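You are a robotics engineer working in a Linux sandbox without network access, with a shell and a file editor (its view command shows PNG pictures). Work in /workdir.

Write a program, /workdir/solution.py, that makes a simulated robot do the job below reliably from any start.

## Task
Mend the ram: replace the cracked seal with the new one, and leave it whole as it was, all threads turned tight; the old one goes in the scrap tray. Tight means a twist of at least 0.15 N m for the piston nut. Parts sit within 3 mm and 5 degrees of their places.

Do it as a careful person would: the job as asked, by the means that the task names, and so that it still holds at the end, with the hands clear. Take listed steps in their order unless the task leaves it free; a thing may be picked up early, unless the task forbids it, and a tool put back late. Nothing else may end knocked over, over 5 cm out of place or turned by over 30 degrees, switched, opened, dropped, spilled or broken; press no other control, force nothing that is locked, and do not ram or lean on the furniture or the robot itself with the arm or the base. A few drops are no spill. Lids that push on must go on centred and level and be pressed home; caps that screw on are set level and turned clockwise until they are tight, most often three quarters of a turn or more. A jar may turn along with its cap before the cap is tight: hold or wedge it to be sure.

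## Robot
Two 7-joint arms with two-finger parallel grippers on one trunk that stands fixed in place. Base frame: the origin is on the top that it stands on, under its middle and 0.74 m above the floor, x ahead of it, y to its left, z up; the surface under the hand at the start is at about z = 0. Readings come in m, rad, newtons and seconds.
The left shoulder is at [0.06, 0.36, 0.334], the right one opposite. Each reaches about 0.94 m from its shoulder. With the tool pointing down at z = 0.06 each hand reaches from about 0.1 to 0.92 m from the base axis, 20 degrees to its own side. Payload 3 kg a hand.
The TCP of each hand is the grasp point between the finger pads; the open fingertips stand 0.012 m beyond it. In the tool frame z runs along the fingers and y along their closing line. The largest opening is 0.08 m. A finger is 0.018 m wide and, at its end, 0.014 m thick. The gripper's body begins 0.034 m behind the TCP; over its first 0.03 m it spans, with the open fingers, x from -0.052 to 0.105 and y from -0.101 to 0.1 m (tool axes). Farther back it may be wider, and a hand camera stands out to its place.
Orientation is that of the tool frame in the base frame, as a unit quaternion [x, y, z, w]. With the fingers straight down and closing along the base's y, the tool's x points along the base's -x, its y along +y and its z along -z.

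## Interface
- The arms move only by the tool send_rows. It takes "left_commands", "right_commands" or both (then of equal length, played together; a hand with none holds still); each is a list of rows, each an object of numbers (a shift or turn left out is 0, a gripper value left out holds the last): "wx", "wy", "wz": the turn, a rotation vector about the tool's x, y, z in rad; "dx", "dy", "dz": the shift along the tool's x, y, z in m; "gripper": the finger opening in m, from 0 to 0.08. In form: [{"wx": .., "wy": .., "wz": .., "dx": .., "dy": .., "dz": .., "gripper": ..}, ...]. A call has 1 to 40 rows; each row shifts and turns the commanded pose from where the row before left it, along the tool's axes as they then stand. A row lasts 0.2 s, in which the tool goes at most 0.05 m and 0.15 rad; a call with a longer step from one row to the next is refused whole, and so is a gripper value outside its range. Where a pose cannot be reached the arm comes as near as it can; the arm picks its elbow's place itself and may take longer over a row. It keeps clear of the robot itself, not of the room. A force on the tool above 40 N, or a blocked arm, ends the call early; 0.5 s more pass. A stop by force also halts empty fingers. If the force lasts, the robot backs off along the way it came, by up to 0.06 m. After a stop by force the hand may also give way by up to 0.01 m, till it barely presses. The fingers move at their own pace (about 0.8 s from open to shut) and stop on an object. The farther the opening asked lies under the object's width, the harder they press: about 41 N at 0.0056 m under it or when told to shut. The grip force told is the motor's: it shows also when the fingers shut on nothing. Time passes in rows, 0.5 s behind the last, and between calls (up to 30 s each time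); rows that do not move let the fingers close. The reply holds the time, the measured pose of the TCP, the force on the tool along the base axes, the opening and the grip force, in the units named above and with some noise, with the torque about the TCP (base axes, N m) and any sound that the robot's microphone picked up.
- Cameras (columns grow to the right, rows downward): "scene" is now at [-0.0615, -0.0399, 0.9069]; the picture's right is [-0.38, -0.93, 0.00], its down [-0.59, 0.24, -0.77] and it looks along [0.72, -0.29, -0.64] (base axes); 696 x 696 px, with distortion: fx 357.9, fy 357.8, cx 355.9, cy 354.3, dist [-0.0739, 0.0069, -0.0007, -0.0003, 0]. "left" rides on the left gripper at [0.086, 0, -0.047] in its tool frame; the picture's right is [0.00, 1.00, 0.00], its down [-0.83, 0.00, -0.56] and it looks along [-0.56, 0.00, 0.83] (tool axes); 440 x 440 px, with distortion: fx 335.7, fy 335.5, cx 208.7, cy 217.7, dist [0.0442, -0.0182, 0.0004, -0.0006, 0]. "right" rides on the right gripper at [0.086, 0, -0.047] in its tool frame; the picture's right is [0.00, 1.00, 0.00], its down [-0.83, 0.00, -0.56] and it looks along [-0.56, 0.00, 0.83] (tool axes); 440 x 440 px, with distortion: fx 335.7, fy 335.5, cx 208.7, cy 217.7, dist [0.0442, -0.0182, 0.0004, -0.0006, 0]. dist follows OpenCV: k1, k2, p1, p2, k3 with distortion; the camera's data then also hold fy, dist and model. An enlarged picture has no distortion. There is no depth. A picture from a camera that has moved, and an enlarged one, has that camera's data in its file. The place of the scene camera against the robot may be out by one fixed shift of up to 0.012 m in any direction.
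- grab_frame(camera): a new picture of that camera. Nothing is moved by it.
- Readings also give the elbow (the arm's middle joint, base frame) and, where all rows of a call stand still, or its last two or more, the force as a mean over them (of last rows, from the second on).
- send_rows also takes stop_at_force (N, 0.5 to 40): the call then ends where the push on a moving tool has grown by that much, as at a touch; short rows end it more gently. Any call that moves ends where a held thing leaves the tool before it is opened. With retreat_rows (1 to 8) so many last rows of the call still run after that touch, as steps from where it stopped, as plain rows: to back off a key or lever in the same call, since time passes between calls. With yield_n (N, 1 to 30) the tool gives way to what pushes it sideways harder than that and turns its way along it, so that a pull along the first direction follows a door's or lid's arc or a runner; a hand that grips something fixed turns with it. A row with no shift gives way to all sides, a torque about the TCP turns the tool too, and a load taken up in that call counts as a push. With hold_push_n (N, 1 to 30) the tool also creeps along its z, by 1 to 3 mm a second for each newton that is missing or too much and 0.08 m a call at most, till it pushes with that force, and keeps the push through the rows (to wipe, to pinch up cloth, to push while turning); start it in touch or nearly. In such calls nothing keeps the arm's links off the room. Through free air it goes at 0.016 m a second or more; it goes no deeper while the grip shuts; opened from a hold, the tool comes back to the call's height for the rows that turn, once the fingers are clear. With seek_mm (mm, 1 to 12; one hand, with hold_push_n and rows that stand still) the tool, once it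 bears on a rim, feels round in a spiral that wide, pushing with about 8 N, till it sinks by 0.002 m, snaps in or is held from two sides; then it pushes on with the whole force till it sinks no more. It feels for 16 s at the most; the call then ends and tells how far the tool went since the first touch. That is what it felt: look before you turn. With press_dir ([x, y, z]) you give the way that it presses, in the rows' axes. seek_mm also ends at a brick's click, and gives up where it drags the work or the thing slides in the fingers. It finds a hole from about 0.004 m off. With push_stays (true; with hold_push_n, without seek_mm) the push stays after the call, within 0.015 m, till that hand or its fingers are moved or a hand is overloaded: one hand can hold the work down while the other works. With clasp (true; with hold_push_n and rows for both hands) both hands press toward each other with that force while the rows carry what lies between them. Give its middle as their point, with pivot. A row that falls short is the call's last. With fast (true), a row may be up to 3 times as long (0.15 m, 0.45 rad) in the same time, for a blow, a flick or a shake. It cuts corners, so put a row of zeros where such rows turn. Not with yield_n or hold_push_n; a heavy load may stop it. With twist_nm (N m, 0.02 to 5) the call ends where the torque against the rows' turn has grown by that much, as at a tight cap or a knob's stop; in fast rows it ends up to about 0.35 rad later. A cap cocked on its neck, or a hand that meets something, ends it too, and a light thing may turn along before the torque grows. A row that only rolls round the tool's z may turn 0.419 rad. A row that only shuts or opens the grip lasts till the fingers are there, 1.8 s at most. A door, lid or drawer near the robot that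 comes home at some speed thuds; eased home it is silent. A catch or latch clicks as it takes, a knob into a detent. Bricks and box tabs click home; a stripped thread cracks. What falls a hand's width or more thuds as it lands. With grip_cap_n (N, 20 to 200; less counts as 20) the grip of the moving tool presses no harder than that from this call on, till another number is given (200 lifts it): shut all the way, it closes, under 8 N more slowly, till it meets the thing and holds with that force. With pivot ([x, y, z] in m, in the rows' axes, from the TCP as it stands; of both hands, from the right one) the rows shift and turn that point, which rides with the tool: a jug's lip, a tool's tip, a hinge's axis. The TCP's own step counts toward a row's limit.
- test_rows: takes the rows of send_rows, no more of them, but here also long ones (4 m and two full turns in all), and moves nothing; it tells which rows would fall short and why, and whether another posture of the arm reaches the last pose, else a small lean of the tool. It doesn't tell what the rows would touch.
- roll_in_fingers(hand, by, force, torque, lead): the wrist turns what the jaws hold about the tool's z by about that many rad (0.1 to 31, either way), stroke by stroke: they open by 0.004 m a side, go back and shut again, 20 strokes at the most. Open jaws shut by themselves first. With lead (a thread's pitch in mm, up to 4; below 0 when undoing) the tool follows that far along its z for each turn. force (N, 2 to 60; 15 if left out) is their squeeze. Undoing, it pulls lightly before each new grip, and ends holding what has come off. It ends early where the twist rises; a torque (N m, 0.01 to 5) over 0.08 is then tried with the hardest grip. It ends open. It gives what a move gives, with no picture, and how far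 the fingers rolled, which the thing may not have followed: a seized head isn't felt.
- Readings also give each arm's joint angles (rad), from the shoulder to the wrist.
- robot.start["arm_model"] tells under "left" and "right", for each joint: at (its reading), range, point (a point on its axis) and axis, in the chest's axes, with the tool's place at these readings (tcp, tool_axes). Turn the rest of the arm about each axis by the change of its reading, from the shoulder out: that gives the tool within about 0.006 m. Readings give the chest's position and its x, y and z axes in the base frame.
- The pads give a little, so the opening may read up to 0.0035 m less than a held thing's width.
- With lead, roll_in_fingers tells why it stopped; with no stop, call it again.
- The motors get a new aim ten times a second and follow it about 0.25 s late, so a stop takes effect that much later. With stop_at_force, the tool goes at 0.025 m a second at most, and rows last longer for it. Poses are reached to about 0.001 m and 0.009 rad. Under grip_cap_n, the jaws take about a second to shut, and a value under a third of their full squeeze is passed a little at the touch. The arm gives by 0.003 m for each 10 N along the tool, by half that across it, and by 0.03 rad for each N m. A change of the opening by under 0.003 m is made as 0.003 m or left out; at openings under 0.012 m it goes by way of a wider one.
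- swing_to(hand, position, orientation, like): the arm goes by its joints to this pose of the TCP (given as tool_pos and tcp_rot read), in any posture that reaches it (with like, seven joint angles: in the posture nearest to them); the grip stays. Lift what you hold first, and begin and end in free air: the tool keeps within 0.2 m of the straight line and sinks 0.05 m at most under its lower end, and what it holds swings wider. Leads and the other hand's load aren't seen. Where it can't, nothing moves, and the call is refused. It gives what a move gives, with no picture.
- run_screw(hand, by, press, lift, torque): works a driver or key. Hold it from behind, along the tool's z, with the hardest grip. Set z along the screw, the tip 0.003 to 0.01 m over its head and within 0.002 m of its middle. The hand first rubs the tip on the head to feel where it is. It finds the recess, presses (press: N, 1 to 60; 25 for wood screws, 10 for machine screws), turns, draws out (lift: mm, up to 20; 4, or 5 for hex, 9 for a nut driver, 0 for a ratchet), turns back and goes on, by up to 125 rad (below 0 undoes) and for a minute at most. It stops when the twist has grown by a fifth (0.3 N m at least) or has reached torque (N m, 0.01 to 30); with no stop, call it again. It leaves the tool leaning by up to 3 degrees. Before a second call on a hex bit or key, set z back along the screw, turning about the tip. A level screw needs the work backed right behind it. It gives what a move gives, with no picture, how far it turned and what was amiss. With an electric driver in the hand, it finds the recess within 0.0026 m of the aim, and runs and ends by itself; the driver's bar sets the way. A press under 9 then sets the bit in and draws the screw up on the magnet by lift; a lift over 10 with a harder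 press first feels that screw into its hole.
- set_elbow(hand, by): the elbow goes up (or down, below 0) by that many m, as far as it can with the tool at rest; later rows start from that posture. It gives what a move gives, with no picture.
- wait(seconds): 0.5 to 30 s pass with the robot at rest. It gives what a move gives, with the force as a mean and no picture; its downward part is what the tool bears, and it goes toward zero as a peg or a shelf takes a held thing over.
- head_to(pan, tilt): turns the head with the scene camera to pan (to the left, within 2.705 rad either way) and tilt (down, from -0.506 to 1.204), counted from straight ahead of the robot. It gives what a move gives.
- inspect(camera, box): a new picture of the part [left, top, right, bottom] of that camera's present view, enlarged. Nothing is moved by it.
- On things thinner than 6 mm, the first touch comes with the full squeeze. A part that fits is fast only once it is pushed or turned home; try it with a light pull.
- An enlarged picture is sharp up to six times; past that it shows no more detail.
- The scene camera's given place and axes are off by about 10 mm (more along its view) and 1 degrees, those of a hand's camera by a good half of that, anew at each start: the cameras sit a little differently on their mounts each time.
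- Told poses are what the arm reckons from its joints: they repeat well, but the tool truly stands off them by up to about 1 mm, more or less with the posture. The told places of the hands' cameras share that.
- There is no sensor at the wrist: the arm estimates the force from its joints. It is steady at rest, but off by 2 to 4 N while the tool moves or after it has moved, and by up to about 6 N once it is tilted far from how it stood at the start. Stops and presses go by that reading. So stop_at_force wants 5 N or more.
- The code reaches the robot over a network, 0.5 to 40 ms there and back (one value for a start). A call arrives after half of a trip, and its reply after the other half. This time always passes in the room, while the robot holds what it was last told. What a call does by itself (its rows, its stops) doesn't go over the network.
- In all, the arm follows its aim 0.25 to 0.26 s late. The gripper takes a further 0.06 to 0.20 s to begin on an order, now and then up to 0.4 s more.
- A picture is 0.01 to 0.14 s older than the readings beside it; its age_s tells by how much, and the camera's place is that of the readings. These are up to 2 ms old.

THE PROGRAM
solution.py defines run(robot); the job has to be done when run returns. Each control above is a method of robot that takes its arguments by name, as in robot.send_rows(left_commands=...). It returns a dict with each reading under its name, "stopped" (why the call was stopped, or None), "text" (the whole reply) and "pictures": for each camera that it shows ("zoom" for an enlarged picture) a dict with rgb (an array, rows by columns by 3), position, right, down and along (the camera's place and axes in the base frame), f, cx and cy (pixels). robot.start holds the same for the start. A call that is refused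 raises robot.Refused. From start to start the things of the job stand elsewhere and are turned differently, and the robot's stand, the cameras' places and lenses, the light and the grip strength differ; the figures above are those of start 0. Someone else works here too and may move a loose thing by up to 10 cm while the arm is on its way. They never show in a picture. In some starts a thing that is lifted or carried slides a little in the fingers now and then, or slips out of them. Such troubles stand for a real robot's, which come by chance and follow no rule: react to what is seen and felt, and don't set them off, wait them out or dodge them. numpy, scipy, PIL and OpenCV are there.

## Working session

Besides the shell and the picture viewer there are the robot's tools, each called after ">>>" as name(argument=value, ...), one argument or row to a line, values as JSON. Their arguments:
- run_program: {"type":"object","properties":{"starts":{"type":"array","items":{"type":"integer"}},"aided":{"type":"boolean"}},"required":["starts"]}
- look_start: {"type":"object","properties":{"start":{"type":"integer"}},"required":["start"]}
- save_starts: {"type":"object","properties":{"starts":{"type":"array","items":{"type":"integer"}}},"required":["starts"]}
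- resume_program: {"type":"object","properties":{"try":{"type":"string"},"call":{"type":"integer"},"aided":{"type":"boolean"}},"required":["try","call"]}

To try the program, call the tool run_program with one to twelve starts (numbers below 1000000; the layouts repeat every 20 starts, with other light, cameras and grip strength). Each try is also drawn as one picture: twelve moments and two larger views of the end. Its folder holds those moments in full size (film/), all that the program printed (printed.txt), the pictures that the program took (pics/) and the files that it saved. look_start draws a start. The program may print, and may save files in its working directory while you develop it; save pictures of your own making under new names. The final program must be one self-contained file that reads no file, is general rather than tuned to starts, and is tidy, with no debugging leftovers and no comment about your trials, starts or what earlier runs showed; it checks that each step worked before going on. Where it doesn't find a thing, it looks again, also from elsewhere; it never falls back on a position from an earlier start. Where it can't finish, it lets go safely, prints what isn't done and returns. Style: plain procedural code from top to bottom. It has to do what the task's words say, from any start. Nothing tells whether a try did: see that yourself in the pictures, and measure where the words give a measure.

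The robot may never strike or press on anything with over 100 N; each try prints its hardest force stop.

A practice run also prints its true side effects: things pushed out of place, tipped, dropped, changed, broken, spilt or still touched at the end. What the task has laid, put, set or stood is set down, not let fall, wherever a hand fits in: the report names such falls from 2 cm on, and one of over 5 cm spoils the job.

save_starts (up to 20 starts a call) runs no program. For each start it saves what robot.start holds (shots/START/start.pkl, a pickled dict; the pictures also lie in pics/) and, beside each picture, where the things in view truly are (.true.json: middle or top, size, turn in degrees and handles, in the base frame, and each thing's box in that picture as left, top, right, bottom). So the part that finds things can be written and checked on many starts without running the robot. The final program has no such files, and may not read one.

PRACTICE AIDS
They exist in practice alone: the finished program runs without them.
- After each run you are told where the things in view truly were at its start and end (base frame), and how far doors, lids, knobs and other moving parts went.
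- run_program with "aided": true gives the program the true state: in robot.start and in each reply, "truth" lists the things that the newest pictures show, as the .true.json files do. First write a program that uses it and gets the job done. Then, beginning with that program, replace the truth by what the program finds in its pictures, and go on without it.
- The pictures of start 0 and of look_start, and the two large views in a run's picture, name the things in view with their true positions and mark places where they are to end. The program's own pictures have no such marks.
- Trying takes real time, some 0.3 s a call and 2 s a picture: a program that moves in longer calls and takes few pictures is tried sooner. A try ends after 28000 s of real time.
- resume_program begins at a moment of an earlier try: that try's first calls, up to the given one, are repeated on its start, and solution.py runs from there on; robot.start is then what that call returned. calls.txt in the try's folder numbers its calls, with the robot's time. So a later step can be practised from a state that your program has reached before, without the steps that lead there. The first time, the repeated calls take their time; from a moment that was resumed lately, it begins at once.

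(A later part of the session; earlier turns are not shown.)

```bash
cd /workdir && cat dev/src/10_head.py dev/src/20_arm.py
```

```text
"""Mend the ram: strip the piston, swap its cracked seal for the new one and build it up again.

The scene camera gives the lie of the bench, the hand cameras (calibrated on the ram) the exact
places. Every move is checked against a model of the arms and of what stands on the bench.
Lengths are in metres, angles in radians; a pose is a pair (position, axes as columns).
"""
import itertools

import cv2
import numpy as np
from scipy.sparse.csgraph import dijkstra
from scipy.spatial.transform import Rotation

UP = np.array([0.0, 0.0, 1.0])
LEVEL = np.eye(3)
FLIP = np.diag([1.0, -1.0, -1.0])
ORIGIN = (np.zeros(3), LEVEL)
OTHER = {'right': 'left', 'left': 'right'}

# The parts: height of the underside when in place, own height, outer and bore radius, how far
# above the underside the fingers end, and the colour.
PARTS = {
    'piston nut': dict(seat=0.1505, height=0.014, outer=0.0125, bore=0.0063, bite=0.003, colour='steel'),
    'thick washer': dict(seat=0.1455, height=0.005, outer=0.016, bore=0.0075, bite=0.0008, colour='steel'),
    'cushion sleeve': dict(seat=0.1255, height=0.020, outer=0.013, bore=0.0075, bite=0.004, colour='brown'),
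    'buffer ring': dict(seat=0.1165, height=0.009, outer=0.019, bore=0.0075, bite=0.002, colour='red'),
    'piston plate': dict(seat=0.1065, height=0.010, outer=0.0245, bore=0.0075, bite=0.002, colour='steel'),
    'guide ring': dict(seat=0.098, height=0.008, outer=0.025, bore=0.0186, bite=0.002, colour='dark'),
    'backing ring': dict(seat=0.092, height=0.006, outer=0.0255, bore=0.0186, bite=0.0017, colour='white'),
    'cracked seal': dict(seat=0.082, height=0.010, outer=0.0255, bore=0.0186, bite=0.0025, colour='tan'),
    'new seal': dict(seat=0.082, height=0.010, outer=0.0257, bore=0.0186, bite=0.002, colour='azure'),
}
NUT, OLD_SEAL, NEW_SEAL = 'piston nut', 'cracked seal', 'new seal'
RINGS = ['thick washer', 'cushion sleeve', 'buffer ring', 'piston plate', 'guide ring', 'backing ring']
ROD_TOP, HUB_TOP, HUB_RADIUS = 0.169, 0.1065, 0.018
NUT_FLATS, PITCH, THREAD_TURNS = 0.019, 0.00175, 6.05
BOLTS = list(itertools.product((-0.063, 0.063), (-0.043, 0.043)))
MAST = [((-0.035, -0.035, 0), (0.035, 0.035, 0.085)), ((-0.11, -0.028, 0.08), (0.075, 0.028, 0.107)),
        ((-0.12, -0.022, 0.1), (0.018, 0.022, 0.4)), ((-0.2, -0.03, 0.4), (-0.015, 0.03, 0.8))]
SHEET_LEAN, SHEET_HEIGHT, TRAY_FLOOR = np.radians(26), 0.297, 0.004

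# Leaning this far, the palm passes the rod and the hand still stays off the bench.
LEAN = np.radians(48)
REST = np.array([0.0, -0.6, -1.2, 2.0, -0.5, 1.5, 0.3])
LEG = np.array([0.6, 0.6, 0.8, 0.6, 1.1, 0.9, 2.0])  # how far each joint goes in one swing

# The right arm, stretched upright, as balls (link, x, y, z from the shoulder, radius).
# The left arm is its mirror image.
ARM_BALLS = np.array([
    (0, -0.02, 0, -0.27, 0.1), (0, 0, 0, -0.19, 0.07), (1, 0, 0, -0.11, 0.065), (1, 0, -0.07, 0, 0.06),
    (2, 0, 0.07, 0, 0.06), (2, 0, 0, 0.12, 0.065), (3, 0, 0, 0.22, 0.06), (3, 0.08, 0.055, 0.316, 0.058),
    (4, 0.08, -0.055, 0.316, 0.058), (4, 0, 0, 0.41, 0.06), (5, 0, 0.01, 0.48, 0.06), (5, 0, 0.07, 0.55, 0.04),
    (5, 0, 0.085, 0.62, 0.04), (5, 0, 0.075, 0.7, 0.055), (6, 0, 0, 0.7, 0.055), (6, -0.088, 0, 0.665, 0.05),
    (6, -0.088, 0, 0.72, 0.05), (7, -0.088, 0, 0.78, 0.048), (7, -0.088, 0, 0.845, 0.045),
    (7, -0.088, 0.07, 0.835, 0.045), (7, -0.088, -0.07, 0.835, 0.045), (7, 0.002, 0, 0.848, 0.025),
    (7, -0.088, 0.04, 0.9, 0.022), (7, -0.088, -0.04, 0.9, 0.022)])
BALL_LINK = ARM_BALLS[:, 0].astype(int)
BALL_RADIUS = ARM_BALLS[:, 4]
GIVE = 0.0003  # how far the arm gives for each newton
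ROOMY = 0.03   # more room than this is no better
SWING_ROOM = 0.02
EDGE = 0.06    # change of log colour per pixel that makes an edge

STATE = {}     # the robot, its last readings, and how the job stands
ARMS = {}      # for each hand: the arm's model, what it holds, where it finds the ram
MOUNT = {}     # for each camera: its shift and turn on its mount
WOOD = {}      # for each camera: the colour of the bench
FIXED = {}     # poses of the ram, the leaflet, the tray, the block and the tube
LYING = {}     # poses of the loose parts on the bench


class Unfinished(Exception):
    """The job cannot be carried on."""


# ---------------------------------------------------------------- geometry

def turned(vector):
    return Rotation.from_rotvec(vector).as_matrix()


def turn_of(matrix):
    return Rotation.from_matrix(matrix).as_rotvec()


def unit(vector):
    return vector / np.maximum(np.linalg.norm(vector, axis=-1, keepdims=True), 1e-12)


def wrapped(angle, period=2 * np.pi):
    return (angle + period / 2) % period - period / 2


def heading(angle):
    return np.stack([np.cos(angle), np.sin(angle), 0 * angle], -1)


def bearing(vector):
    return np.arctan2(vector[..., 1], vector[..., 0])


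def circle_of(count):
    return np.arange(count) * 2 * np.pi / count


def pointing(azimuth, lean):
    """Tool axes with the fingers leaning from straight down toward an azimuth, camera in front."""
    ahead = heading(azimuth)
    x = ahead * np.cos(lean) + UP * np.sin(lean)
    z = ahead * np.sin(lean) - UP * np.cos(lean)
    return np.stack([x, np.cross(z, x), z], -1)


def facing(axis):
    """Axes whose z is the given one, turned as little as can be from level."""
    across = np.cross(UP, axis)
    size = np.linalg.norm(across, axis=-1, keepdims=True)
    return turned(unit(across + [1e-9, 0, 0]) * np.arctan2(size, axis[..., 2:]))


def tilt_of(axes):
    return float(np.arccos(np.clip(axes[2, 2], -1, 1)))


def solid(pose, low, high, margin, radius=0.0, wall=None):
    """A box in a pose's axes; a radius rounds it outward in x and y, a wall makes it hollow."""
    low, high = np.array(low, float), np.array(high, float)
    return dict(middle=pose[0] + pose[1] @ (low + high) / 2, axes=pose[1], half=(high - low) / 2,
                margin=margin, radius=radius, wall=wall)


def round_solid(pose, low, high, radius, margin, wall=None):
    return solid(pose, (0, 0, low), (0, 0, high), margin, radius, wall)


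def distance(points, thing):
    """Signed distance of points from a solid."""
    x, y, z = np.moveaxis(np.abs((points - thing['middle']) @ thing['axes']) - thing['half'], -1, 0)
    flat = np.hypot(np.maximum(x, 0), np.maximum(y, 0)) + np.minimum(np.maximum(x, y), 0) - thing['radius']
    if thing['wall']:
        flat = np.maximum(flat, -flat - thing['wall'])
    return np.hypot(np.maximum(flat, 0), np.maximum(z, 0)) + np.minimum(np.maximum(flat, z), 0)


def room_for(points, radii, solids):
    """For each set of balls, the least room to the solids beyond their margins."""
    room = np.full(len(points), ROOMY)
    if not len(points):
        return room
    middle = points.mean(1)
    reach = (np.linalg.norm(points - middle[:, None], axis=2) + radii).max()
    for thing in solids:
        near = distance(middle, thing) < reach + ROOMY + thing['margin']
        if near.any():
            room[near] = np.minimum(room[near], (distance(points[near], thing) - radii).min(1) - thing['margin'])
    return room


def skin_of(boxes, spacing):
    """Points on the faces of boxes."""
    points = []
    for box in boxes:
        grid = np.array(list(itertools.product(*[np.linspace(-1, 1, int(2 * half / spacing) + 2) for half in box['half']])))
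        points.append(box['middle'] + (grid[(np.abs(grid) == 1).any(1)] * box['half']) @ box['axes'].T)
    return np.vstack(points)


def hand_boxes(pose):
    """The gripper's body with its camera, for a pose of the tool."""
    camera = (pose[0] + pose[1] @ (0.086, 0, -0.047), pose[1] @ turned((0, -0.594, 0)))
    boxes = [((-0.02, -0.102, -0.06), (0.02, 0.102, -0.034)), ((-0.03, -0.102, -0.1), (0.03, 0.102, -0.06)),
             ((-0.052, -0.016, -0.08), (-0.03, 0.016, -0.0455)), ((0.03, -0.006, -0.1), (0.085, 0.006, -0.066)),
             ((-0.042, -0.042, -0.155), (0.042, 0.042, -0.1)), ((-0.022, -0.09, -0.135), (0.022, 0.09, -0.1))]
    return [solid(pose, low, high, 0.0) for low, high in boxes] + [solid(camera, (-0.013, -0.013, -0.025), (0.013, 0.013, 0.001), 0.0)]


def finger_boxes(pose, opening):
    boxes = []
    for side, (width, thickness, back, front) in itertools.product(
            (1, -1), ((0.009, 0.014, -0.009, 0.012), (0.01, 0.02, -0.02, -0.009), (0.0105, 0.027, -0.036, -0.02))):
        near, far = sorted((side * opening / 2, side * (opening / 2 + thickness)))
        boxes.append(solid(pose, (-width, near, back), (width, far, front), 0.0))
    return boxes


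HAND_SKIN = skin_of(hand_boxes(ORIGIN), 0.013)
BENCH = solid(ORIGIN, (-2, -2, -1), (2, 2, 0), 0.0)


# ---------------------------------------------------------------- what stands on the bench

def part_solids(name, pose, margin=0.002):
    """A part's pose is that of its middle."""
    top, outer, bore = PARTS[name]['height'] / 2, PARTS[name]['outer'], PARTS[name]['bore']
    steps = [(top, NUT_FLATS / 2), (0.002 - top, outer)] if name == NUT else [(top, outer)]
    return [round_solid(pose, -top, height, radius, margin, radius - bore) for height, radius in steps]


def seated(name, ram):
    return ram[0] + UP * (PARTS[name]['seat'] + PARTS[name]['height'] / 2), ram[1]


def stack_solids(ram):
    """The rod with all that is on it."""
    return ([round_solid(ram, 0.03, ROD_TOP, 0.005, 0.006), round_solid(ram, 0.06, 0.082, 0.025, 0.004),
             round_solid(ram, 0.06, HUB_TOP, HUB_RADIUS, 0.004)]
            + [thing for name in STATE['on rod'] for thing in part_solids(name, seated(name, ram), 0.004)])


def sheet_of(leaflet):
    return leaflet[0], leaflet[1] @ turned((-SHEET_LEAN, 0, 0))


def solids_of(name, pose):
    """What stands fast on the bench, as solids."""
    if name == 'ram':
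        return ([solid(pose, (-0.075, -0.055, 0), (0.075, 0.055, 0.012), 0.002),
                 solid(pose, (-0.04, -0.026, 0), (0.04, 0.026, 0.038), 0.003),
                 solid(pose, (-0.033, -0.033, 0), (0.033, 0.033, 0.031), 0.002)]
                + [round_solid((pose[0] + pose[1] @ (*bolt, 0), LEVEL), 0, 0.02, 0.006, 0.002) for bolt in BOLTS])
    if name == 'leaflet':
        return [solid(sheet_of(pose), (-0.21, 0, 0), (0.21, 0.06, SHEET_HEIGHT), 0.012),
                solid(pose, (-0.21, 0.13, 0), (0.21, 0.195, 0.2), 0.012)]
    if name == 'tray':
        return [solid(pose, (-0.07, -0.055, 0), (0.07, 0.055, 0.032), 0.003, wall=0.003)]
    if name == 'block':
        return [solid(pose, (-0.04, -0.04, 0), (0.04, 0.04, 0.01), 0.0015), round_solid(pose, 0, 0.016, 0.015, 0.0015)]
    return [solid(pose, (-0.125, -0.04, 0), (0.125, 0.04, 0.09), 0.015)]


def bench_solids(without=()):
    """All that a hand has to keep clear of, the head's mast included, but for the things named."""
    solids = [round_solid(ORIGIN, 0, 0.055, 0.05, 0.005)] + [solid(ORIGIN, low, high, 0.007) for low, high in MAST if 'mast' not in without]
    for name, pose in FIXED.items():
        solids += solids_of(name, pose) * (name not in without)
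    if 'ram' in FIXED and 'stack' not in without:
        solids += stack_solids(FIXED['ram'])
    return solids + [thing for name, pose in LYING.items() if name not in without for thing in part_solids(name, pose)]

# ---------------------------------------------------------------- the arms

def load_arm(hand, start):
    model, chest = start['arm_model'][hand], np.array(start['chest position'])
    low, high = np.array(model['range']).T
    arm = ARMS[hand] = dict(
        at=np.array(model['at']), low=low, high=high, point=np.array(model['point']) + chest,
        axis=unit(np.array(model['axis'])), tcp=np.array(model['tcp']) + chest,
        tool=turned(turn_of(np.array(model['tool_axes']).T)), ram=None, holds=None, gripped=0.0)
    arm['shoulder'] = arm['point'][0]
    turns, shifts = links(hand, np.zeros((1, 7)))
    upright = arm['shoulder'] + ARM_BALLS[:, 1:4] * (1, 1 if hand == 'right' else -1, 1)
    arm['balls'] = np.einsum('kji,kj->ki', turns[0, BALL_LINK], upright - shifts[0, BALL_LINK])


def links(hand, joints):
    """How each link is turned and shifted from where the arm's model has it."""
    arm = ARMS[hand]
    own = turned(((joints - arm['at'])[..., None] * arm['axis']).reshape(-1, 3)).reshape(-1, 7, 3, 3)
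    slide = arm['point'] - np.einsum('nkij,kj->nki', own, arm['point'])
    turns, shifts = np.tile(LEVEL, (len(joints), 8, 1, 1)), np.zeros((len(joints), 8, 3))
    for k in range(7):
        shifts[:, k + 1] = shifts[:, k] + (turns[:, k] @ slide[:, k, :, None])[..., 0]
        turns[:, k + 1] = turns[:, k] @ own[:, k]
    return turns, shifts


def tool_at(hand, joints):
    turns, shifts = links(hand, np.atleast_2d(joints))
    return turns[:, 7] @ ARMS[hand]['tcp'] + shifts[:, 7], turns[:, 7] @ ARMS[hand]['tool']


def balls_at(hand, joints):
    turns, shifts = links(hand, np.atleast_2d(joints))
    return np.einsum('nkij,kj->nki', turns[:, BALL_LINK], ARMS[hand]['balls']) + shifts[:, BALL_LINK]


def strain(hand, joints):
    """How awkward postures are (near the joints' ends, twisted, or with a straight wrist), and its slope."""
    arm = ARMS[hand]
    above, below = np.exp((arm['low'] - joints) / 0.15), np.exp((joints - arm['high']) / 0.15)
    cost, slope = 3 * (above + below).sum(1), 20 * (below - above)
    straight = np.exp(-(joints[:, 5] / 0.25) ** 2)
    slope[:, 2] += 0.6 * joints[:, 2]
    slope[:, 5] -= 32 * joints[:, 5] * straight
    return cost + 0.3 * joints[:, 2] ** 2 + straight, slope


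def solve_joints(hand, places, axes, joints, steps, ease=0.15):
    """Joint angles for tool poses, from given ones on, and whether they get there."""
    arm = ARMS[hand]
    joints = np.array(joints, float)
    low, high = np.minimum(arm['low'] + 0.03, joints), np.maximum(arm['high'] - 0.03, joints)
    stuck = np.zeros(joints.shape, bool)
    for step in range(steps + 1):
        turns, shifts = links(hand, joints)
        tcp = turns[:, 7] @ arm['tcp'] + shifts[:, 7]
        miss = np.hstack([places - tcp, 0.3 * turn_of(axes @ (turns[:, 7] @ arm['tool']).transpose(0, 2, 1))])
        if step == steps:
            return joints, np.linalg.norm(miss, axis=1) < 0.002
        about = np.einsum('nkij,kj->nki', turns[:, :7], arm['axis'])
        through = np.einsum('nkij,kj->nki', turns[:, :7], arm['point']) + shifts[:, :7]
        effect = np.concatenate([np.cross(about, tcp[:, None] - through), 0.3 * about], 2) * ~stuck[..., None]
        relief = -ease * np.clip(strain(hand, joints)[1], -1, 1) * (step < 0.7 * steps)
        rest = miss - np.einsum('nki,nk->ni', effect, relief)
        change = relief + (effect @ np.linalg.solve(effect.transpose(0, 2, 1) @ effect + 2e-4 * np.eye(6), rest[..., None]))[..., 0]
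        joints += change * np.minimum(1, 0.5 / np.maximum(np.abs(change).max(1, keepdims=True), 1e-9))
        stuck = (joints < low) | (joints > high)
        joints = np.clip(joints, low, high)


def first_guesses(hand, places, axes):
    """Three postures for each pose to start from, with the last joint already rolled about right."""
    arm = ARMS[hand]
    swing = bearing(places - 0.2 * axes[:, :, 2] - arm['shoulder']) * arm['axis'][0, 2]
    guesses = []
    for twist, bend in ((0.0, 1.3), (2.0, 0.8), (-2.0, 0.8)):
        joints = np.column_stack([swing, np.tile((0.2, 0, 2.2, twist, bend, 0), (len(places), 1))])
        wanted = tool_at(hand, joints)[1].transpose(0, 2, 1) @ axes
        roll = np.arctan2(wanted[:, 1, 0] - wanted[:, 0, 1], wanted[:, 0, 0] + wanted[:, 1, 1]) * roll_sense(hand)
        middle = (arm['low'][6] + arm['high'][6]) / 2
        joints[:, 6] = middle + wrapped(roll - middle)
        guesses.append(np.clip(joints, arm['low'] + 0.03, arm['high'] - 0.03))
    return guesses


def roll_sense(hand):
    return np.sign(ARMS[hand]['axis'][6] @ ARMS[hand]['tool'][:, 2])


def hand_room(places, axes, opening, solids, load=()):
    """Room round the hand and its load; none if it would go into the bench."""
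    skin = np.vstack([HAND_SKIN, skin_of(finger_boxes(ORIGIN, opening), 0.007), *load])
    rooms = []
    for first in range(0, len(places), 500):
        points = places[first:first + 500, None] + skin @ axes[first:first + 500].transpose(0, 2, 1)
        above = (points[:, :len(HAND_SKIN), 2].min(1) > 0.003) & (points[:, :, 2].min(1) > -0.002)
        rooms.append(np.where(above, room_for(points, 0.0, solids), -1))
    return np.concatenate(rooms)


def gaps(balls, these, others, those):
    apart = np.linalg.norm(balls[:, these, None] - others[:, None, those], axis=3)
    return (apart - BALL_RADIUS[these, None] - BALL_RADIUS[those]).min((1, 2))


def arm_room(hand, joints, solids, other):
    """Room round the arm: to the bench and its things, to itself, and to the other arm's posture."""
    balls, others = balls_at(hand, joints), balls_at(OTHER[hand], other)
    arm = (BALL_LINK > 2) & (BALL_LINK < 7)
    return np.min([room_for(balls[:, arm], BALL_RADIUS[arm] + 0.008, solids),
                   (balls[:, arm, 2] - BALL_RADIUS[arm]).min(1) - 0.01,
                   gaps(balls, BALL_LINK >= 6, balls, BALL_LINK <= 3) - 0.012,
                   gaps(balls, BALL_LINK < 7, others, BALL_LINK >= 0) - 0.015,
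                   gaps(balls, BALL_LINK == 7, others, BALL_LINK < 7) - 0.015], 0)


def tightness(room):
    return np.where(room > 0, 2 * (1 - np.minimum(room, ROOMY) / ROOMY) ** 2, np.inf)


def postures(hand, places, axes, opening, solids, like=None):
    """The easiest posture for each tool pose, and its cost (infinite where there is none)."""
    cost = tightness(hand_room(places, axes, opening, solids))
    best, least = np.zeros((len(places), 7)), np.full(len(places), np.inf)
    free = np.flatnonzero(np.isfinite(cost) & (np.linalg.norm(places - ARMS[hand]['shoulder'], axis=1) < 0.97))
    if not len(free):
        return best, least
    guesses = first_guesses(hand, places[free], axes[free]) if like is None else [np.broadcast_to(like, best.shape)[free]]
    for guess in guesses:
        joints, there = solve_joints(hand, places[free], axes[free], guess, 40 if like is None else 20)
        total = np.where(there, cost[free] + strain(hand, joints)[0] + tightness(arm_room(hand, joints, solids, REST)), np.inf)
        better = total < least[free]
        best[free[better]], least[free[better]] = joints[better], total[better]
    return best, least
```

```bash
cd /workdir && cat dev/src/30_move.py
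```

```text
# ---------------------------------------------------------------- moving

def call(control, **arguments):
    reply = getattr(STATE['robot'], control)(**arguments)
    if 'left_tool_pos' in reply:
        STATE['readings'] = reply
    return reply


def pose_of(hand):
    readings = STATE['readings']
    return np.array(readings[hand + '_tool_pos']), Rotation.from_quat(readings[hand + '_tcp_rot']).as_matrix()


def joints_of(hand):
    return np.array(STATE['readings'][hand + '_joint angles'])


def opening_of(hand):
    return STATE['readings'][hand + '_opening']


def shifted(pose, vector):
    return pose[0] + vector, pose[1]


def line(start, end, step=0.035, long_way=False):
    """Poses from one (left out) to another; the turn about the vertical goes the short or the long way."""
    spin = wrapped(bearing(end[1][:, 1]) - bearing(start[1][:, 1]))
    spin -= 2 * np.pi * np.sign(spin) * long_way
    rest = turn_of(start[1].T @ turned(-UP * spin) @ end[1])
    count = int(np.ceil(max(np.linalg.norm(end[0] - start[0]) / step, (abs(spin) + np.linalg.norm(rest)) / 0.14, 1e-3)))
    return [(start[0] + (end[0] - start[0]) * share, turned(UP * spin * share) @ start[1] @ turned(rest * share))
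            for share in np.arange(1, count + 1) / count]


def rows_through(poses):
    return [dict(zip(('dx', 'dy', 'dz', 'wx', 'wy', 'wz'), map(float, [*(b[0] - a[0]) @ a[1], *turn_of(a[1].T @ b[1])])))
            for a, b in zip(poses, poses[1:])]


def send(hand, rows, **options):
    """Plays rows; tells whether they ran to their end."""
    for first in range(0, len(rows), 40):
        if call('send_rows', **{hand + '_commands': rows[first:first + 40]}, **options)['stopped']:
            return False
    return True


def within_reach(hand, poses):
    """The robot's own word on a path that begins where the hand is."""
    rows = rows_through(poses[:-1:len(poses) // 39 + 1] + poses[-1:])
    return 'fall short' not in call('test_rows', **{hand + '_commands': rows})['text']


def run_along(hand, poses):
    return send(hand, rows_through(poses)) and np.linalg.norm(pose_of(hand)[0] - poses[-1][0]) < 0.01


def move(hand, goal, step=0.03, **options):
    start = pose_of(hand)
    return send(hand, rows_through([start] + line(start, goal, step)) + [{}], **options)


def lift(hand, height, step=0.03, **options):
    return move(hand, shifted(pose_of(hand), UP * height), step, **options)


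def settle(hand, goal, within=0.0003):
    """Takes out what the arm falls short of a pose."""
    for _ in range(4):
        place, axes = pose_of(hand)
        if np.linalg.norm(goal[0] - place) < within and np.linalg.norm(turn_of(axes.T @ goal[1])) < 0.012:
            break
        move(hand, goal, 0.01)


def unwind(hand, joints):
    """Rolls the wrist back to where it stands in a posture."""
    roll = (joints[6] - joints_of(hand)[6]) * roll_sense(hand)
    count = int(abs(roll) / 0.3) + 1
    send(hand, [{'wz': float(roll / count)}] * count)


def open_to(hand, opening):
    send(hand, [{'gripper': float(min(opening, 0.08))}])
    ARMS[hand]['holds'] = None


def load_of(hand):
    """Points round the part that the hand holds, in tool axes."""
    if not ARMS[hand]['holds']:
        return []
    name, (place, axes) = ARMS[hand]['holds']
    rim = PARTS[name]['outer'] * heading(circle_of(16))
    return [place + (rim * size + UP * side * PARTS[name]['height'] / 2) @ axes.T for side in (1, -1) for size in (1, 0.5)]


def surroundings(hand, without=()):
    other = pose_of(OTHER[hand])
    return bench_solids(without) + hand_boxes(other) + finger_boxes(other, opening_of(OTHER[hand]))


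def follow(hand, joints, poses, solids, room=0.0):
    """The posture at the end of a path, or None where the arm can't follow it freely."""
    places, axes = map(np.array, zip(*poses))
    rooms = hand_room(places, axes, opening_of(hand), solids, load_of(hand))
    if rooms.min() < min(room, rooms[0] - 0.001, max(rooms[-1] - 0.001, 0)):
        return None
    track = [joints]
    for k in range(1, len(poses)):
        following, there = solve_joints(hand, places[k:k + 1], axes[k:k + 1], [track[-1]], 4, 0.02)
        if not there[0] or np.abs(following[0] - track[-1]).max() > 0.7:
            return None
        track.append(following[0])
    rooms = arm_room(hand, np.array(track), solids, joints_of(OTHER[hand]))
    return track[-1] if rooms.min() > min(-0.005, rooms[0] - 0.002) else None


def glide(hand, goal, joints):
    """Goes up, across and down to a pose, as low as there is room; tells whether it got there."""
    start, solids = pose_of(hand), surroundings(hand)
    floor = max(start[0][2], goal[0][2])
    for long_way, height in itertools.product((False, True), [0.0, floor] + [z for z in (0.08, 0.13, 0.21, 0.26, 0.33, 0.4) if z > floor]):
        over = [shifted(pose, UP * max(height - pose[0][2], 0)) for pose in (start, goal)]
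        path = [start] + line(start, over[0]) + [over[0]] + line(over[0], over[1], long_way=long_way) + [over[1]] + line(over[1], goal)
        end = follow(hand, joints_of(hand), path, solids, 0.012)
        if end is not None and np.abs(end - joints).max() < 1.5 and within_reach(hand, path):
            return run_along(hand, path)
    return False


def room_in(hand, joints, solids):
    """Room round the arm, the hand and its load in some postures."""
    return np.minimum(hand_room(*tool_at(hand, joints), opening_of(hand), solids, load_of(hand)),
                      arm_room(hand, joints, solids, joints_of(OTHER[hand])) + 0.015)


def way_up(hand, pose, joints, solids):
    """A path straight up from a pose till there is room to swing, and the posture at its end."""
    path, top = [pose], joints
    for height in (0.03, 0.06, 0.1, 0.15):
        longer = [pose] + line(pose, shifted(pose, UP * height))
        end = follow(hand, joints, longer, solids) if room_in(hand, top[None], solids)[0] < ROOMY else None
        if end is None:
            break
        path, top = longer, end
    return path, top


def passable(hand, start, end, solids):
    """Whether the joints can go straight from one posture to another; near a tight end less room will do."""
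    for step in (0.25, 0.03):
        joints = np.linspace(start, end, int(np.abs(end - start).max() / step) + 3)
        rooms, places = room_in(hand, joints, solids), tool_at(hand, joints)[0]
        needs = [rooms[k] - 0.002 + 0.1 * np.linalg.norm(places - places[k], axis=1) for k in (0, -1)]
        if (rooms < np.minimum(SWING_ROOM, np.minimum(*needs))).any():
            return False
    return True


def waypoints(hand, start, end, solids):
    """Free postures above and beside the straight way of the joints."""
    random = STATE['random']
    joints = start + np.clip(random.uniform(-0.4, 1.4, (160, 1)), 0, 1) * (end - start)
    places, axes = tool_at(hand, joints)
    offsets = random.uniform(0.2, 1, (160, 1)) * (random.normal(0, 0.13, (160, 3)) + UP * 0.3)
    joints = solve_joints(hand, places + offsets, turned(random.normal(0, 0.15, (160, 3))) @ axes, joints, 10)[0]
    return joints[room_in(hand, joints, solids) > SWING_ROOM + 0.004]


def route(hand, start, end, solids):
    """Postures by way of which the joints get freely from one posture to another; none if there is no way."""
    if passable(hand, start, end, solids):
        return [end]
    nodes = np.vstack([start, end, waypoints(hand, start, end, solids)])
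    places, cleared = tool_at(hand, nodes)[0], set()
    costs = 0.1 + np.linalg.norm(places[:, None] - places, axis=2) + 0.15 * np.linalg.norm(nodes[:, None] - nodes, axis=2)
    for _ in range(300):
        following = dijkstra(costs, indices=1, return_predecessors=True)[1]
        if following[0] < 0:
            break
        path = [0]
        while path[-1] != 1:
            path.append(following[path[-1]])
        for one, other in zip(path, path[1:]):
            if (one, other) not in cleared and not passable(hand, nodes[one], nodes[other], solids):
                costs[one, other] = costs[other, one] = np.inf
                break
            cleared.add((one, other))
        else:
            return list(nodes[path[1:]])
    return []


def swing_through(hand, stations):
    """Goes by the joints through some postures, in legs so short that the arm takes them straight."""
    for end in stations:
        start = joints_of(hand)
        for joints in np.linspace(start, end, int(np.max(np.abs(end - start) / LEG)) + 2)[1:]:
            place, axes = (value[0] for value in tool_at(hand, joints))
            try:
                if call('swing_to', hand=hand, position=place.tolist(), like=joints.tolist(),
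                        orientation=Rotation.from_matrix(axes).as_quat().tolist())['stopped']:
                    return False
            except STATE['robot'].Refused:
                return False
    return bool(stations)


def swing(hand, goal, joints):
    """Goes up, over by the joints and down to a pose; tells whether it got there."""
    load, solids = ARMS[hand]['holds'], surroundings(hand) + [BENCH]
    coming, top = way_up(hand, goal, joints, solids)
    for _ in range(2):
        leaving, _ = way_up(hand, pose_of(hand), joints_of(hand), solids)
        if len(leaving) > 1 and not has_lost(hand, load) and within_reach(hand, leaving):
            run_along(hand, leaving)
        if not has_lost(hand, load) and swing_through(hand, route(hand, joints_of(hand), top, solids)):
            path = [pose_of(hand), *coming[::-1]]
            return len(coming) == 1 or (within_reach(hand, path) and run_along(hand, path))
    return False


def travel(hand, goal, joints):
    """Takes the hand to a pose, in about the given posture; tells whether it got there."""
    load = ARMS[hand]['holds']
    return glide(hand, goal, joints) or (not has_lost(hand, load) and swing(hand, goal, joints))


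def rest(hand):
    """Takes the arm off to its side, out of the work and out of the head's view."""
    for _ in range(4):
        if np.abs(joints_of(hand) - REST).max() < 0.1 or swing(hand, tuple(value[0] for value in tool_at(hand, REST)), REST):
            return
        lift(hand, 0.05, stop_at_force=10)
    raise Unfinished(f'the {hand} arm finds no way to its side')


def still_holds(hand):
    if STATE['readings'][hand + '_grasp_force'] < 8 or opening_of(hand) < max(0.003, ARMS[hand]['gripped'] - 0.005):
        ARMS[hand]['holds'] = None
    return ARMS[hand]['holds'] is not None


def has_lost(hand, load):
    return load is not None and not still_holds(hand)
```

```bash
cd /workdir && cat dev/src/40_see.py
```

```text
# ---------------------------------------------------------------- pictures

def picture(camera, box=None):
    """A new picture as log colours, with its camera and what of the hand is in the way."""
    reply = call('grab_frame', camera=camera) if box is None else call('inspect', camera=camera, box=box)
    return view_of(camera, next(iter(reply['pictures'].values())))


def view_of(camera, shot):
    colours = np.log(cv2.GaussianBlur(np.asarray(shot['rgb'], np.float32), (0, 0), 0.8) + 12)
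    screens = [] if camera == 'scene' else finger_boxes(pose_of(camera), opening_of(camera) - 0.003)
    return dict(camera=camera, colours=colours, focal=np.array([shot['f'], shot.get('fy', shot['f'])]),
                centre=np.array([shot['cx'], shot['cy']]), lens=np.array(shot.get('dist', [0.0] * 5)),
                place=np.array(shot['position']), screens=screens, fields={},
                axes=turned(turn_of(np.column_stack([shot['right'], shot['down'], shot['along']]))))


def eye_of(view):
    """The camera's pose, corrected for how it sits on its mount."""
    mount = MOUNT[view['camera']]
    return view['place'] + view['axes'] @ mount[:3], view['axes'] @ turned(mount[3:])


def project(view, points):
    place, axes = eye_of(view)
    local = (points - place) @ axes
    depth = np.maximum(local[..., 2], 0.01)
    x, y = np.clip(local[..., 0] / depth, -1.6, 1.6), np.clip(local[..., 1] / depth, -1.6, 1.6)
    k1, k2, p1, p2, _ = view['lens']
    square = x * x + y * y
    swell = 1 + square * (k1 + k2 * square)
    return np.stack([x * swell + 2 * p1 * x * y + p2 * (square + 2 * x * x),
                     y * swell + 2 * p2 * x * y + p1 * (square + 2 * y * y)], -1) * view['focal'] + view['centre']


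def in_frame(view, pixels):
    return ((pixels > 3) & (pixels < len(view['colours']) - 4)).all(-1)


def sample(image, pixels):
    """Values of an image at pixels (two axes of them); zero outside."""
    return cv2.remap(image, np.ascontiguousarray(pixels, np.float32), None, cv2.INTER_LINEAR)


def pixels_per_metre(view, place):
    eye = eye_of(view)
    return view['focal'][0] / max((place - eye[0]) @ eye[1][:, 2], 0.05)


def close_up(place, radius, view):
    """An enlarged picture from the head of what lies round a place in a full one."""
    size = len(view['colours'])
    half = np.clip(radius * pixels_per_metre(view, place), size / 12, size / 2)
    middle = np.clip(project(view, place), half, size - half)
    return picture('scene', [int(value) for value in (*(middle - half), *(middle + half))])


def in_sight(eye, points, solids):
    """Which points have nothing between them and a camera's place."""
    length = np.linalg.norm(eye - points, axis=-1)
    way, free = (eye - points) / length[:, None], np.ones(len(points), bool)
    for thing in solids:
        size = np.linalg.norm(thing['half'] + [thing['radius'], thing['radius'], 0])
        nearest = ((thing['middle'] - points) * way).sum(1)
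        near = free & (np.linalg.norm(points + way * nearest[:, None] - thing['middle'], axis=1) < size)
        if near.any():
            steps = np.clip(nearest[near, None] + np.linspace(-size, size, 60), 0.001, length[near, None])
            free[near] = (distance(points[near, None] + steps[..., None] * way[near, None], thing) > -0.0004).all(1)
    return free


def tones(view, colours):
    """Redness, blueness and lightness of log colours, counted from those of the bench's wood."""
    red, green, blue = np.moveaxis(colours - WOOD[view['camera']], -1, 0)
    return red - green, blue - green, green


def has_colour(view, colour):
    """A picture that is 1 where the view has a colour."""
    if colour not in view['fields']:
        red, blue, light = tones(view, cv2.GaussianBlur(view['colours'], (0, 0), 0.8))
        grey = (red < -0.1) & (red > -0.4) & (blue > 0.15) & (blue < 0.5)
        view['fields'][colour] = {
            'wood': (np.abs(red - 0.02) < 0.12) & (blue > -0.2) & (blue < 0.15) & (np.abs(light + 0.1) < 0.6),
            'blue': blue - red > 0.8, 'azure': (blue - red > 0.8) * np.where(blue + light > 0.5, 1, 0.4),
            'red': (red > 0.28) & (blue > 0.08),
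            'orange': (red > 0.3) & (blue < 0.0), 'brown': (red > -0.1) & (red < 0.3) & (blue < -0.08),
            'tan': (np.abs(red - 0.02) < 0.07) & (blue < -0.04) & (blue > -0.2) & (light > -0.6),
            'any': np.ones_like(red), 'steel': grey, 'dark': (red < -0.1) & (blue > 0.15) & (light < -0.25), 'white': grey & (light > -0.15)}[colour].astype(np.float32)
    return view['fields'][colour]


def learn_wood(view, middle):
    spots = grid_round(middle, 0.3, 0.01)
    pixels = project(view, spots)
    colours = sample(view['colours'], pixels[None])[0][in_frame(view, pixels)]
    warmth = colours[:, 0] - colours[:, 2]
    low, high = np.percentile(warmth, (50, 90))
    WOOD[view['camera']] = np.median(colours[(warmth >= low) & (warmth <= high)], 0)


def grid_round(middle, radius, step):
    ticks = np.arange(-round(radius / step), round(radius / step) + 1) * step
    spots = np.stack(np.broadcast_arrays(ticks[:, None], ticks[None], 0.0), -1).reshape(-1, 3)
    return middle + spots[np.linalg.norm(spots, axis=1) <= radius + 1e-9]


# ---------------------------------------------------------------- outlines, and laying them on pictures

def rim(radius, height, count, middle=(0, 0)):
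    """An outline is an array of points, each with the edge's direction."""
    angles = circle_of(count)
    return np.stack([radius * heading(angles) + (*middle, height), heading(angles + np.pi / 2)], 1)


def polygon(corners, count):
    corners = np.array(corners, float)
    sides = np.roll(corners, -1, 0) - corners
    points = corners[:, None] + sides[:, None] * np.linspace(0.12, 0.88, count)[:, None]
    return np.stack([points, np.broadcast_to(unit(sides)[:, None], points.shape)], 2).reshape(-1, 2, 3)


def oblong(x, y, height, count, middle=(0, 0)):
    return polygon(np.array([(x, y, 0), (-x, y, 0), (-x, -y, 0), (x, -y, 0)]) + (*middle, height), count)


def hexagon(height, count):
    return polygon(NUT_FLATS / np.sqrt(3) * heading(circle_of(6) + np.pi / 6) + UP * height, count)


def placed(outline, pose):
    return outline @ pose[1].T + [pose[0], (0, 0, 0)]


def edge_field(view, blur):
    """How clearly, and which way, edges run at each pixel (as a doubled angle)."""
    if blur not in view['fields']:
        down, across = np.gradient(view['colours'], axis=(0, 1))
        xx, yy, xy = (across * across).sum(2), (down * down).sum(2), (across * down).sum(2)
        field = np.dstack([yy - xx, -2 * xy]) / (xx + yy + EDGE ** 2)[..., None]
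        view['fields'][blur] = cv2.GaussianBlur(field, (0, 0), blur)
    return view['fields'][blur]


def edge_scores(view, outline, places, axes, slack):
    """For one turn and many places: how well an outline lies on edges, give or take some slack."""
    field = edge_field(view, round(max(0.6, 0.5 * slack * pixels_per_metre(view, places.mean(0))), 1))
    points, along = np.moveaxis(outline @ axes.T, 1, 0)
    scores = []
    for first in range(0, len(places), 4000):
        spots = places[first:first + 4000, None] + points
        pixels = project(view, spots)
        x, y = np.moveaxis(unit(project(view, spots + 1e-3 * along) - pixels), -1, 0)
        found = sample(field, pixels)
        scores.append((found[..., 0] * (x * x - y * y) + found[..., 1] * 2 * x * y).mean(1))
    return np.concatenate(scores)


def colour_shares(view, colour, points, places):
    """For many places: the share of some points round each that show a colour; a few may be out of the frame."""
    shares = [[]]
    for first in range(0, len(places), 4000):
        pixels = project(view, places[first:first + 4000, None] + points)
        inside = in_frame(view, pixels)
        shares.append((sample(has_colour(view, colour), pixels) * inside).mean(1) / np.maximum(inside.mean(1), 0.65))
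    return np.concatenate(shares)


def on_near_face(view, points, place, axes):
    """Points of a thing's top, turned with it; of its underside where that faces the camera."""
    return points * (1, 1, np.copysign(1, (view['place'] - place) @ axes[:, 2])) @ axes.T


def colour_scores(view, patches, places, axes):
    """A patch is a colour, points of a thing that show it, and the share of them that has to."""
    return np.mean([colour_shares(view, colour, on_near_face(view, points, places[0], axes), places) for colour, points, _ in patches], 0)


def best_poses(views, outline, patches, choices, slack, count, apart):
    """The few poses, some way apart, that lay an outline and its colours best. A choice is (places, axes)."""
    ranked = []
    for places, axes in choices:
        for colour, points, share in patches:
            if len(places):
                places = places[colour_shares(views[0], colour, on_near_face(views[0], points, places[0], axes), places) > share]
        if len(places):
            scores = sum(edge_scores(view, outline, places, axes, slack) + 0.5 * colour_scores(view, patches, places, axes) for view in views)
            ranked += [(scores[k], (places[k], axes)) for k in np.argsort(-scores)[:20]]
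    poses = []
    for _, pose in sorted(ranked, key=lambda entry: -entry[0]):
        if len(poses) < count and all(np.linalg.norm(pose[0] - other[0]) + 0.025 * np.linalg.norm(pose[1][:, 2] - other[1][:, 2]) > apart
                                      for other in poses):
            poses.append(pose)
    return poses


def match_edges(view, outline, reach):
    """For each point of an outline: the nearest clear edge across it, its normal and its strength."""
    pixels = project(view, outline[:, 0])
    along = unit(project(view, outline[:, 0] + 1e-4 * outline[:, 1]) - pixels)
    normals = along[:, ::-1] * (1, -1)
    steps = np.arange(-reach - 1, reach + 1.01, 0.5)
    across = np.clip(pixels[:, None] + steps[:, None] * normals[:, None], 0, len(view['colours']) - 1)
    profile = sample(view['colours'], across)
    slope = np.linalg.norm(profile[:, 2:] - profile[:, :-2], axis=2)
    sideways = np.linalg.norm(sample(view['colours'], across + along[:, None] / 2) - sample(view['colours'], across - along[:, None] / 2), axis=2)
    peak = (slope[:, 1:-1] >= np.maximum(slope[:, :-2], slope[:, 2:])) & (slope[:, 1:-1] > 1.7 * sideways[:, 2:-2])
    index = np.argmax(peak * np.sqrt(np.minimum(slope[:, 1:-1], 6 * EDGE)) * np.exp(-(steps[2:-2] / reach) ** 2), 1)
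    each = np.arange(len(index))
    before, strength, after = (slope[each, index + k] for k in range(3))
    offset = steps[index + 2] + np.clip(0.25 * (before - after) / np.minimum(before - 2 * strength + after, -1e-6), -0.5, 0.5)
    return pixels + offset[:, None] * normals, normals, strength * peak[each, index]


def fit(views, outline, body, pose, spread, slack, solids=(), frame=LEVEL):
    """Lays an outline on the edges of some views, and tells the pose, the share of the outline in
    sight that found an edge, and the share in sight.

    body(pose) gives the solids of the thing itself; spread is how far the pose may be off (shift
    and turn, in the axes of frame); slack is how far away edges are sought at first. Of several
    views each may see the thing a little aside.
    """
    spread = np.r_[spread, np.full(3 * len(views), 0.0007 * (len(views) > 1))]
    free, change = np.flatnonzero(spread), np.zeros(len(spread))

    def pose_with(change, k=None):
        aside = 0 if k is None else change[6 + 3 * k:9 + 3 * k]
        return pose[0] + frame @ change[:3] + aside, turned(frame @ change[3:6]) @ pose[1]

    def misses(change):
        return np.concatenate([((project(views[k], placed(outline[seen], pose_with(change, k))[:, 0]) - targets) * normals).sum(1)
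                               for k, seen, targets, normals, _, _ in matches])

    for share in (1, 0.7, 0.45, 0.25, 0, 0):
        matches = []
        for k, view in enumerate(views):
            edges = placed(outline, pose_with(change, k))
            seen = in_frame(view, project(view, edges[:, 0]))
            seen[seen] = in_sight(eye_of(view)[0], edges[seen, 0], [*body(pose_with(change, k)), *solids, *view['screens']])
            if seen.any():
                reach = max(2.0, round(max(share * slack, 0.0007) * pixels_per_metre(view, pose[0])))
                matches.append((k, seen, *match_edges(view, edges[seen], reach), np.full(seen.sum(), reach)))
        if not matches:
            return pose, 0.0, 0.0
        strength, reach = (np.concatenate([match[k] for match in matches]) for k in (4, 5))
        for _ in range(3):
            miss = misses(change)
            effect = np.column_stack([(misses(change + 1e-5 * np.eye(len(change))[k]) - miss) / 1e-5 for k in free])
            weight = np.minimum(strength / (2 * EDGE), 1) ** 2 / (1 + (3.5 * miss / reach) ** 2) / reach ** 2
            change[free] -= np.linalg.solve(effect.T @ (effect * weight[:, None]) + np.diag(spread[free] ** -2),
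                                            effect.T @ (weight * miss) + change[free] / spread[free] ** 2)
    found = (np.abs(misses(change)) < 0.5 * reach) & (strength > 0.8 * EDGE)
    return pose_with(change), found.mean(), len(found) / len(outline) / len(views)


def best_of(results):
    return max(results, key=lambda result: result[0])


def match(views, looks, body, choices, slack, spread, solids, frame=LEVEL):
    """Finds a thing among some choices of pose; tells how well it matches (from 0 to 1) and its pose."""
    outline, patches = looks[:2]
    results = [(0.0, None)]
    for start in best_poses(views, outline, patches, choices, slack, 2 + 2 * len(views), 1.5 * slack):
        pose, found, seen = fit(views, outline, body, start, spread, 1.3 * slack, solids, frame)
        results.append((min(1, 3 * seen) * (found + colour_scores(views[0], patches, pose[0][None], pose[1])[0]) / 2, pose))
    return best_of(results)
```

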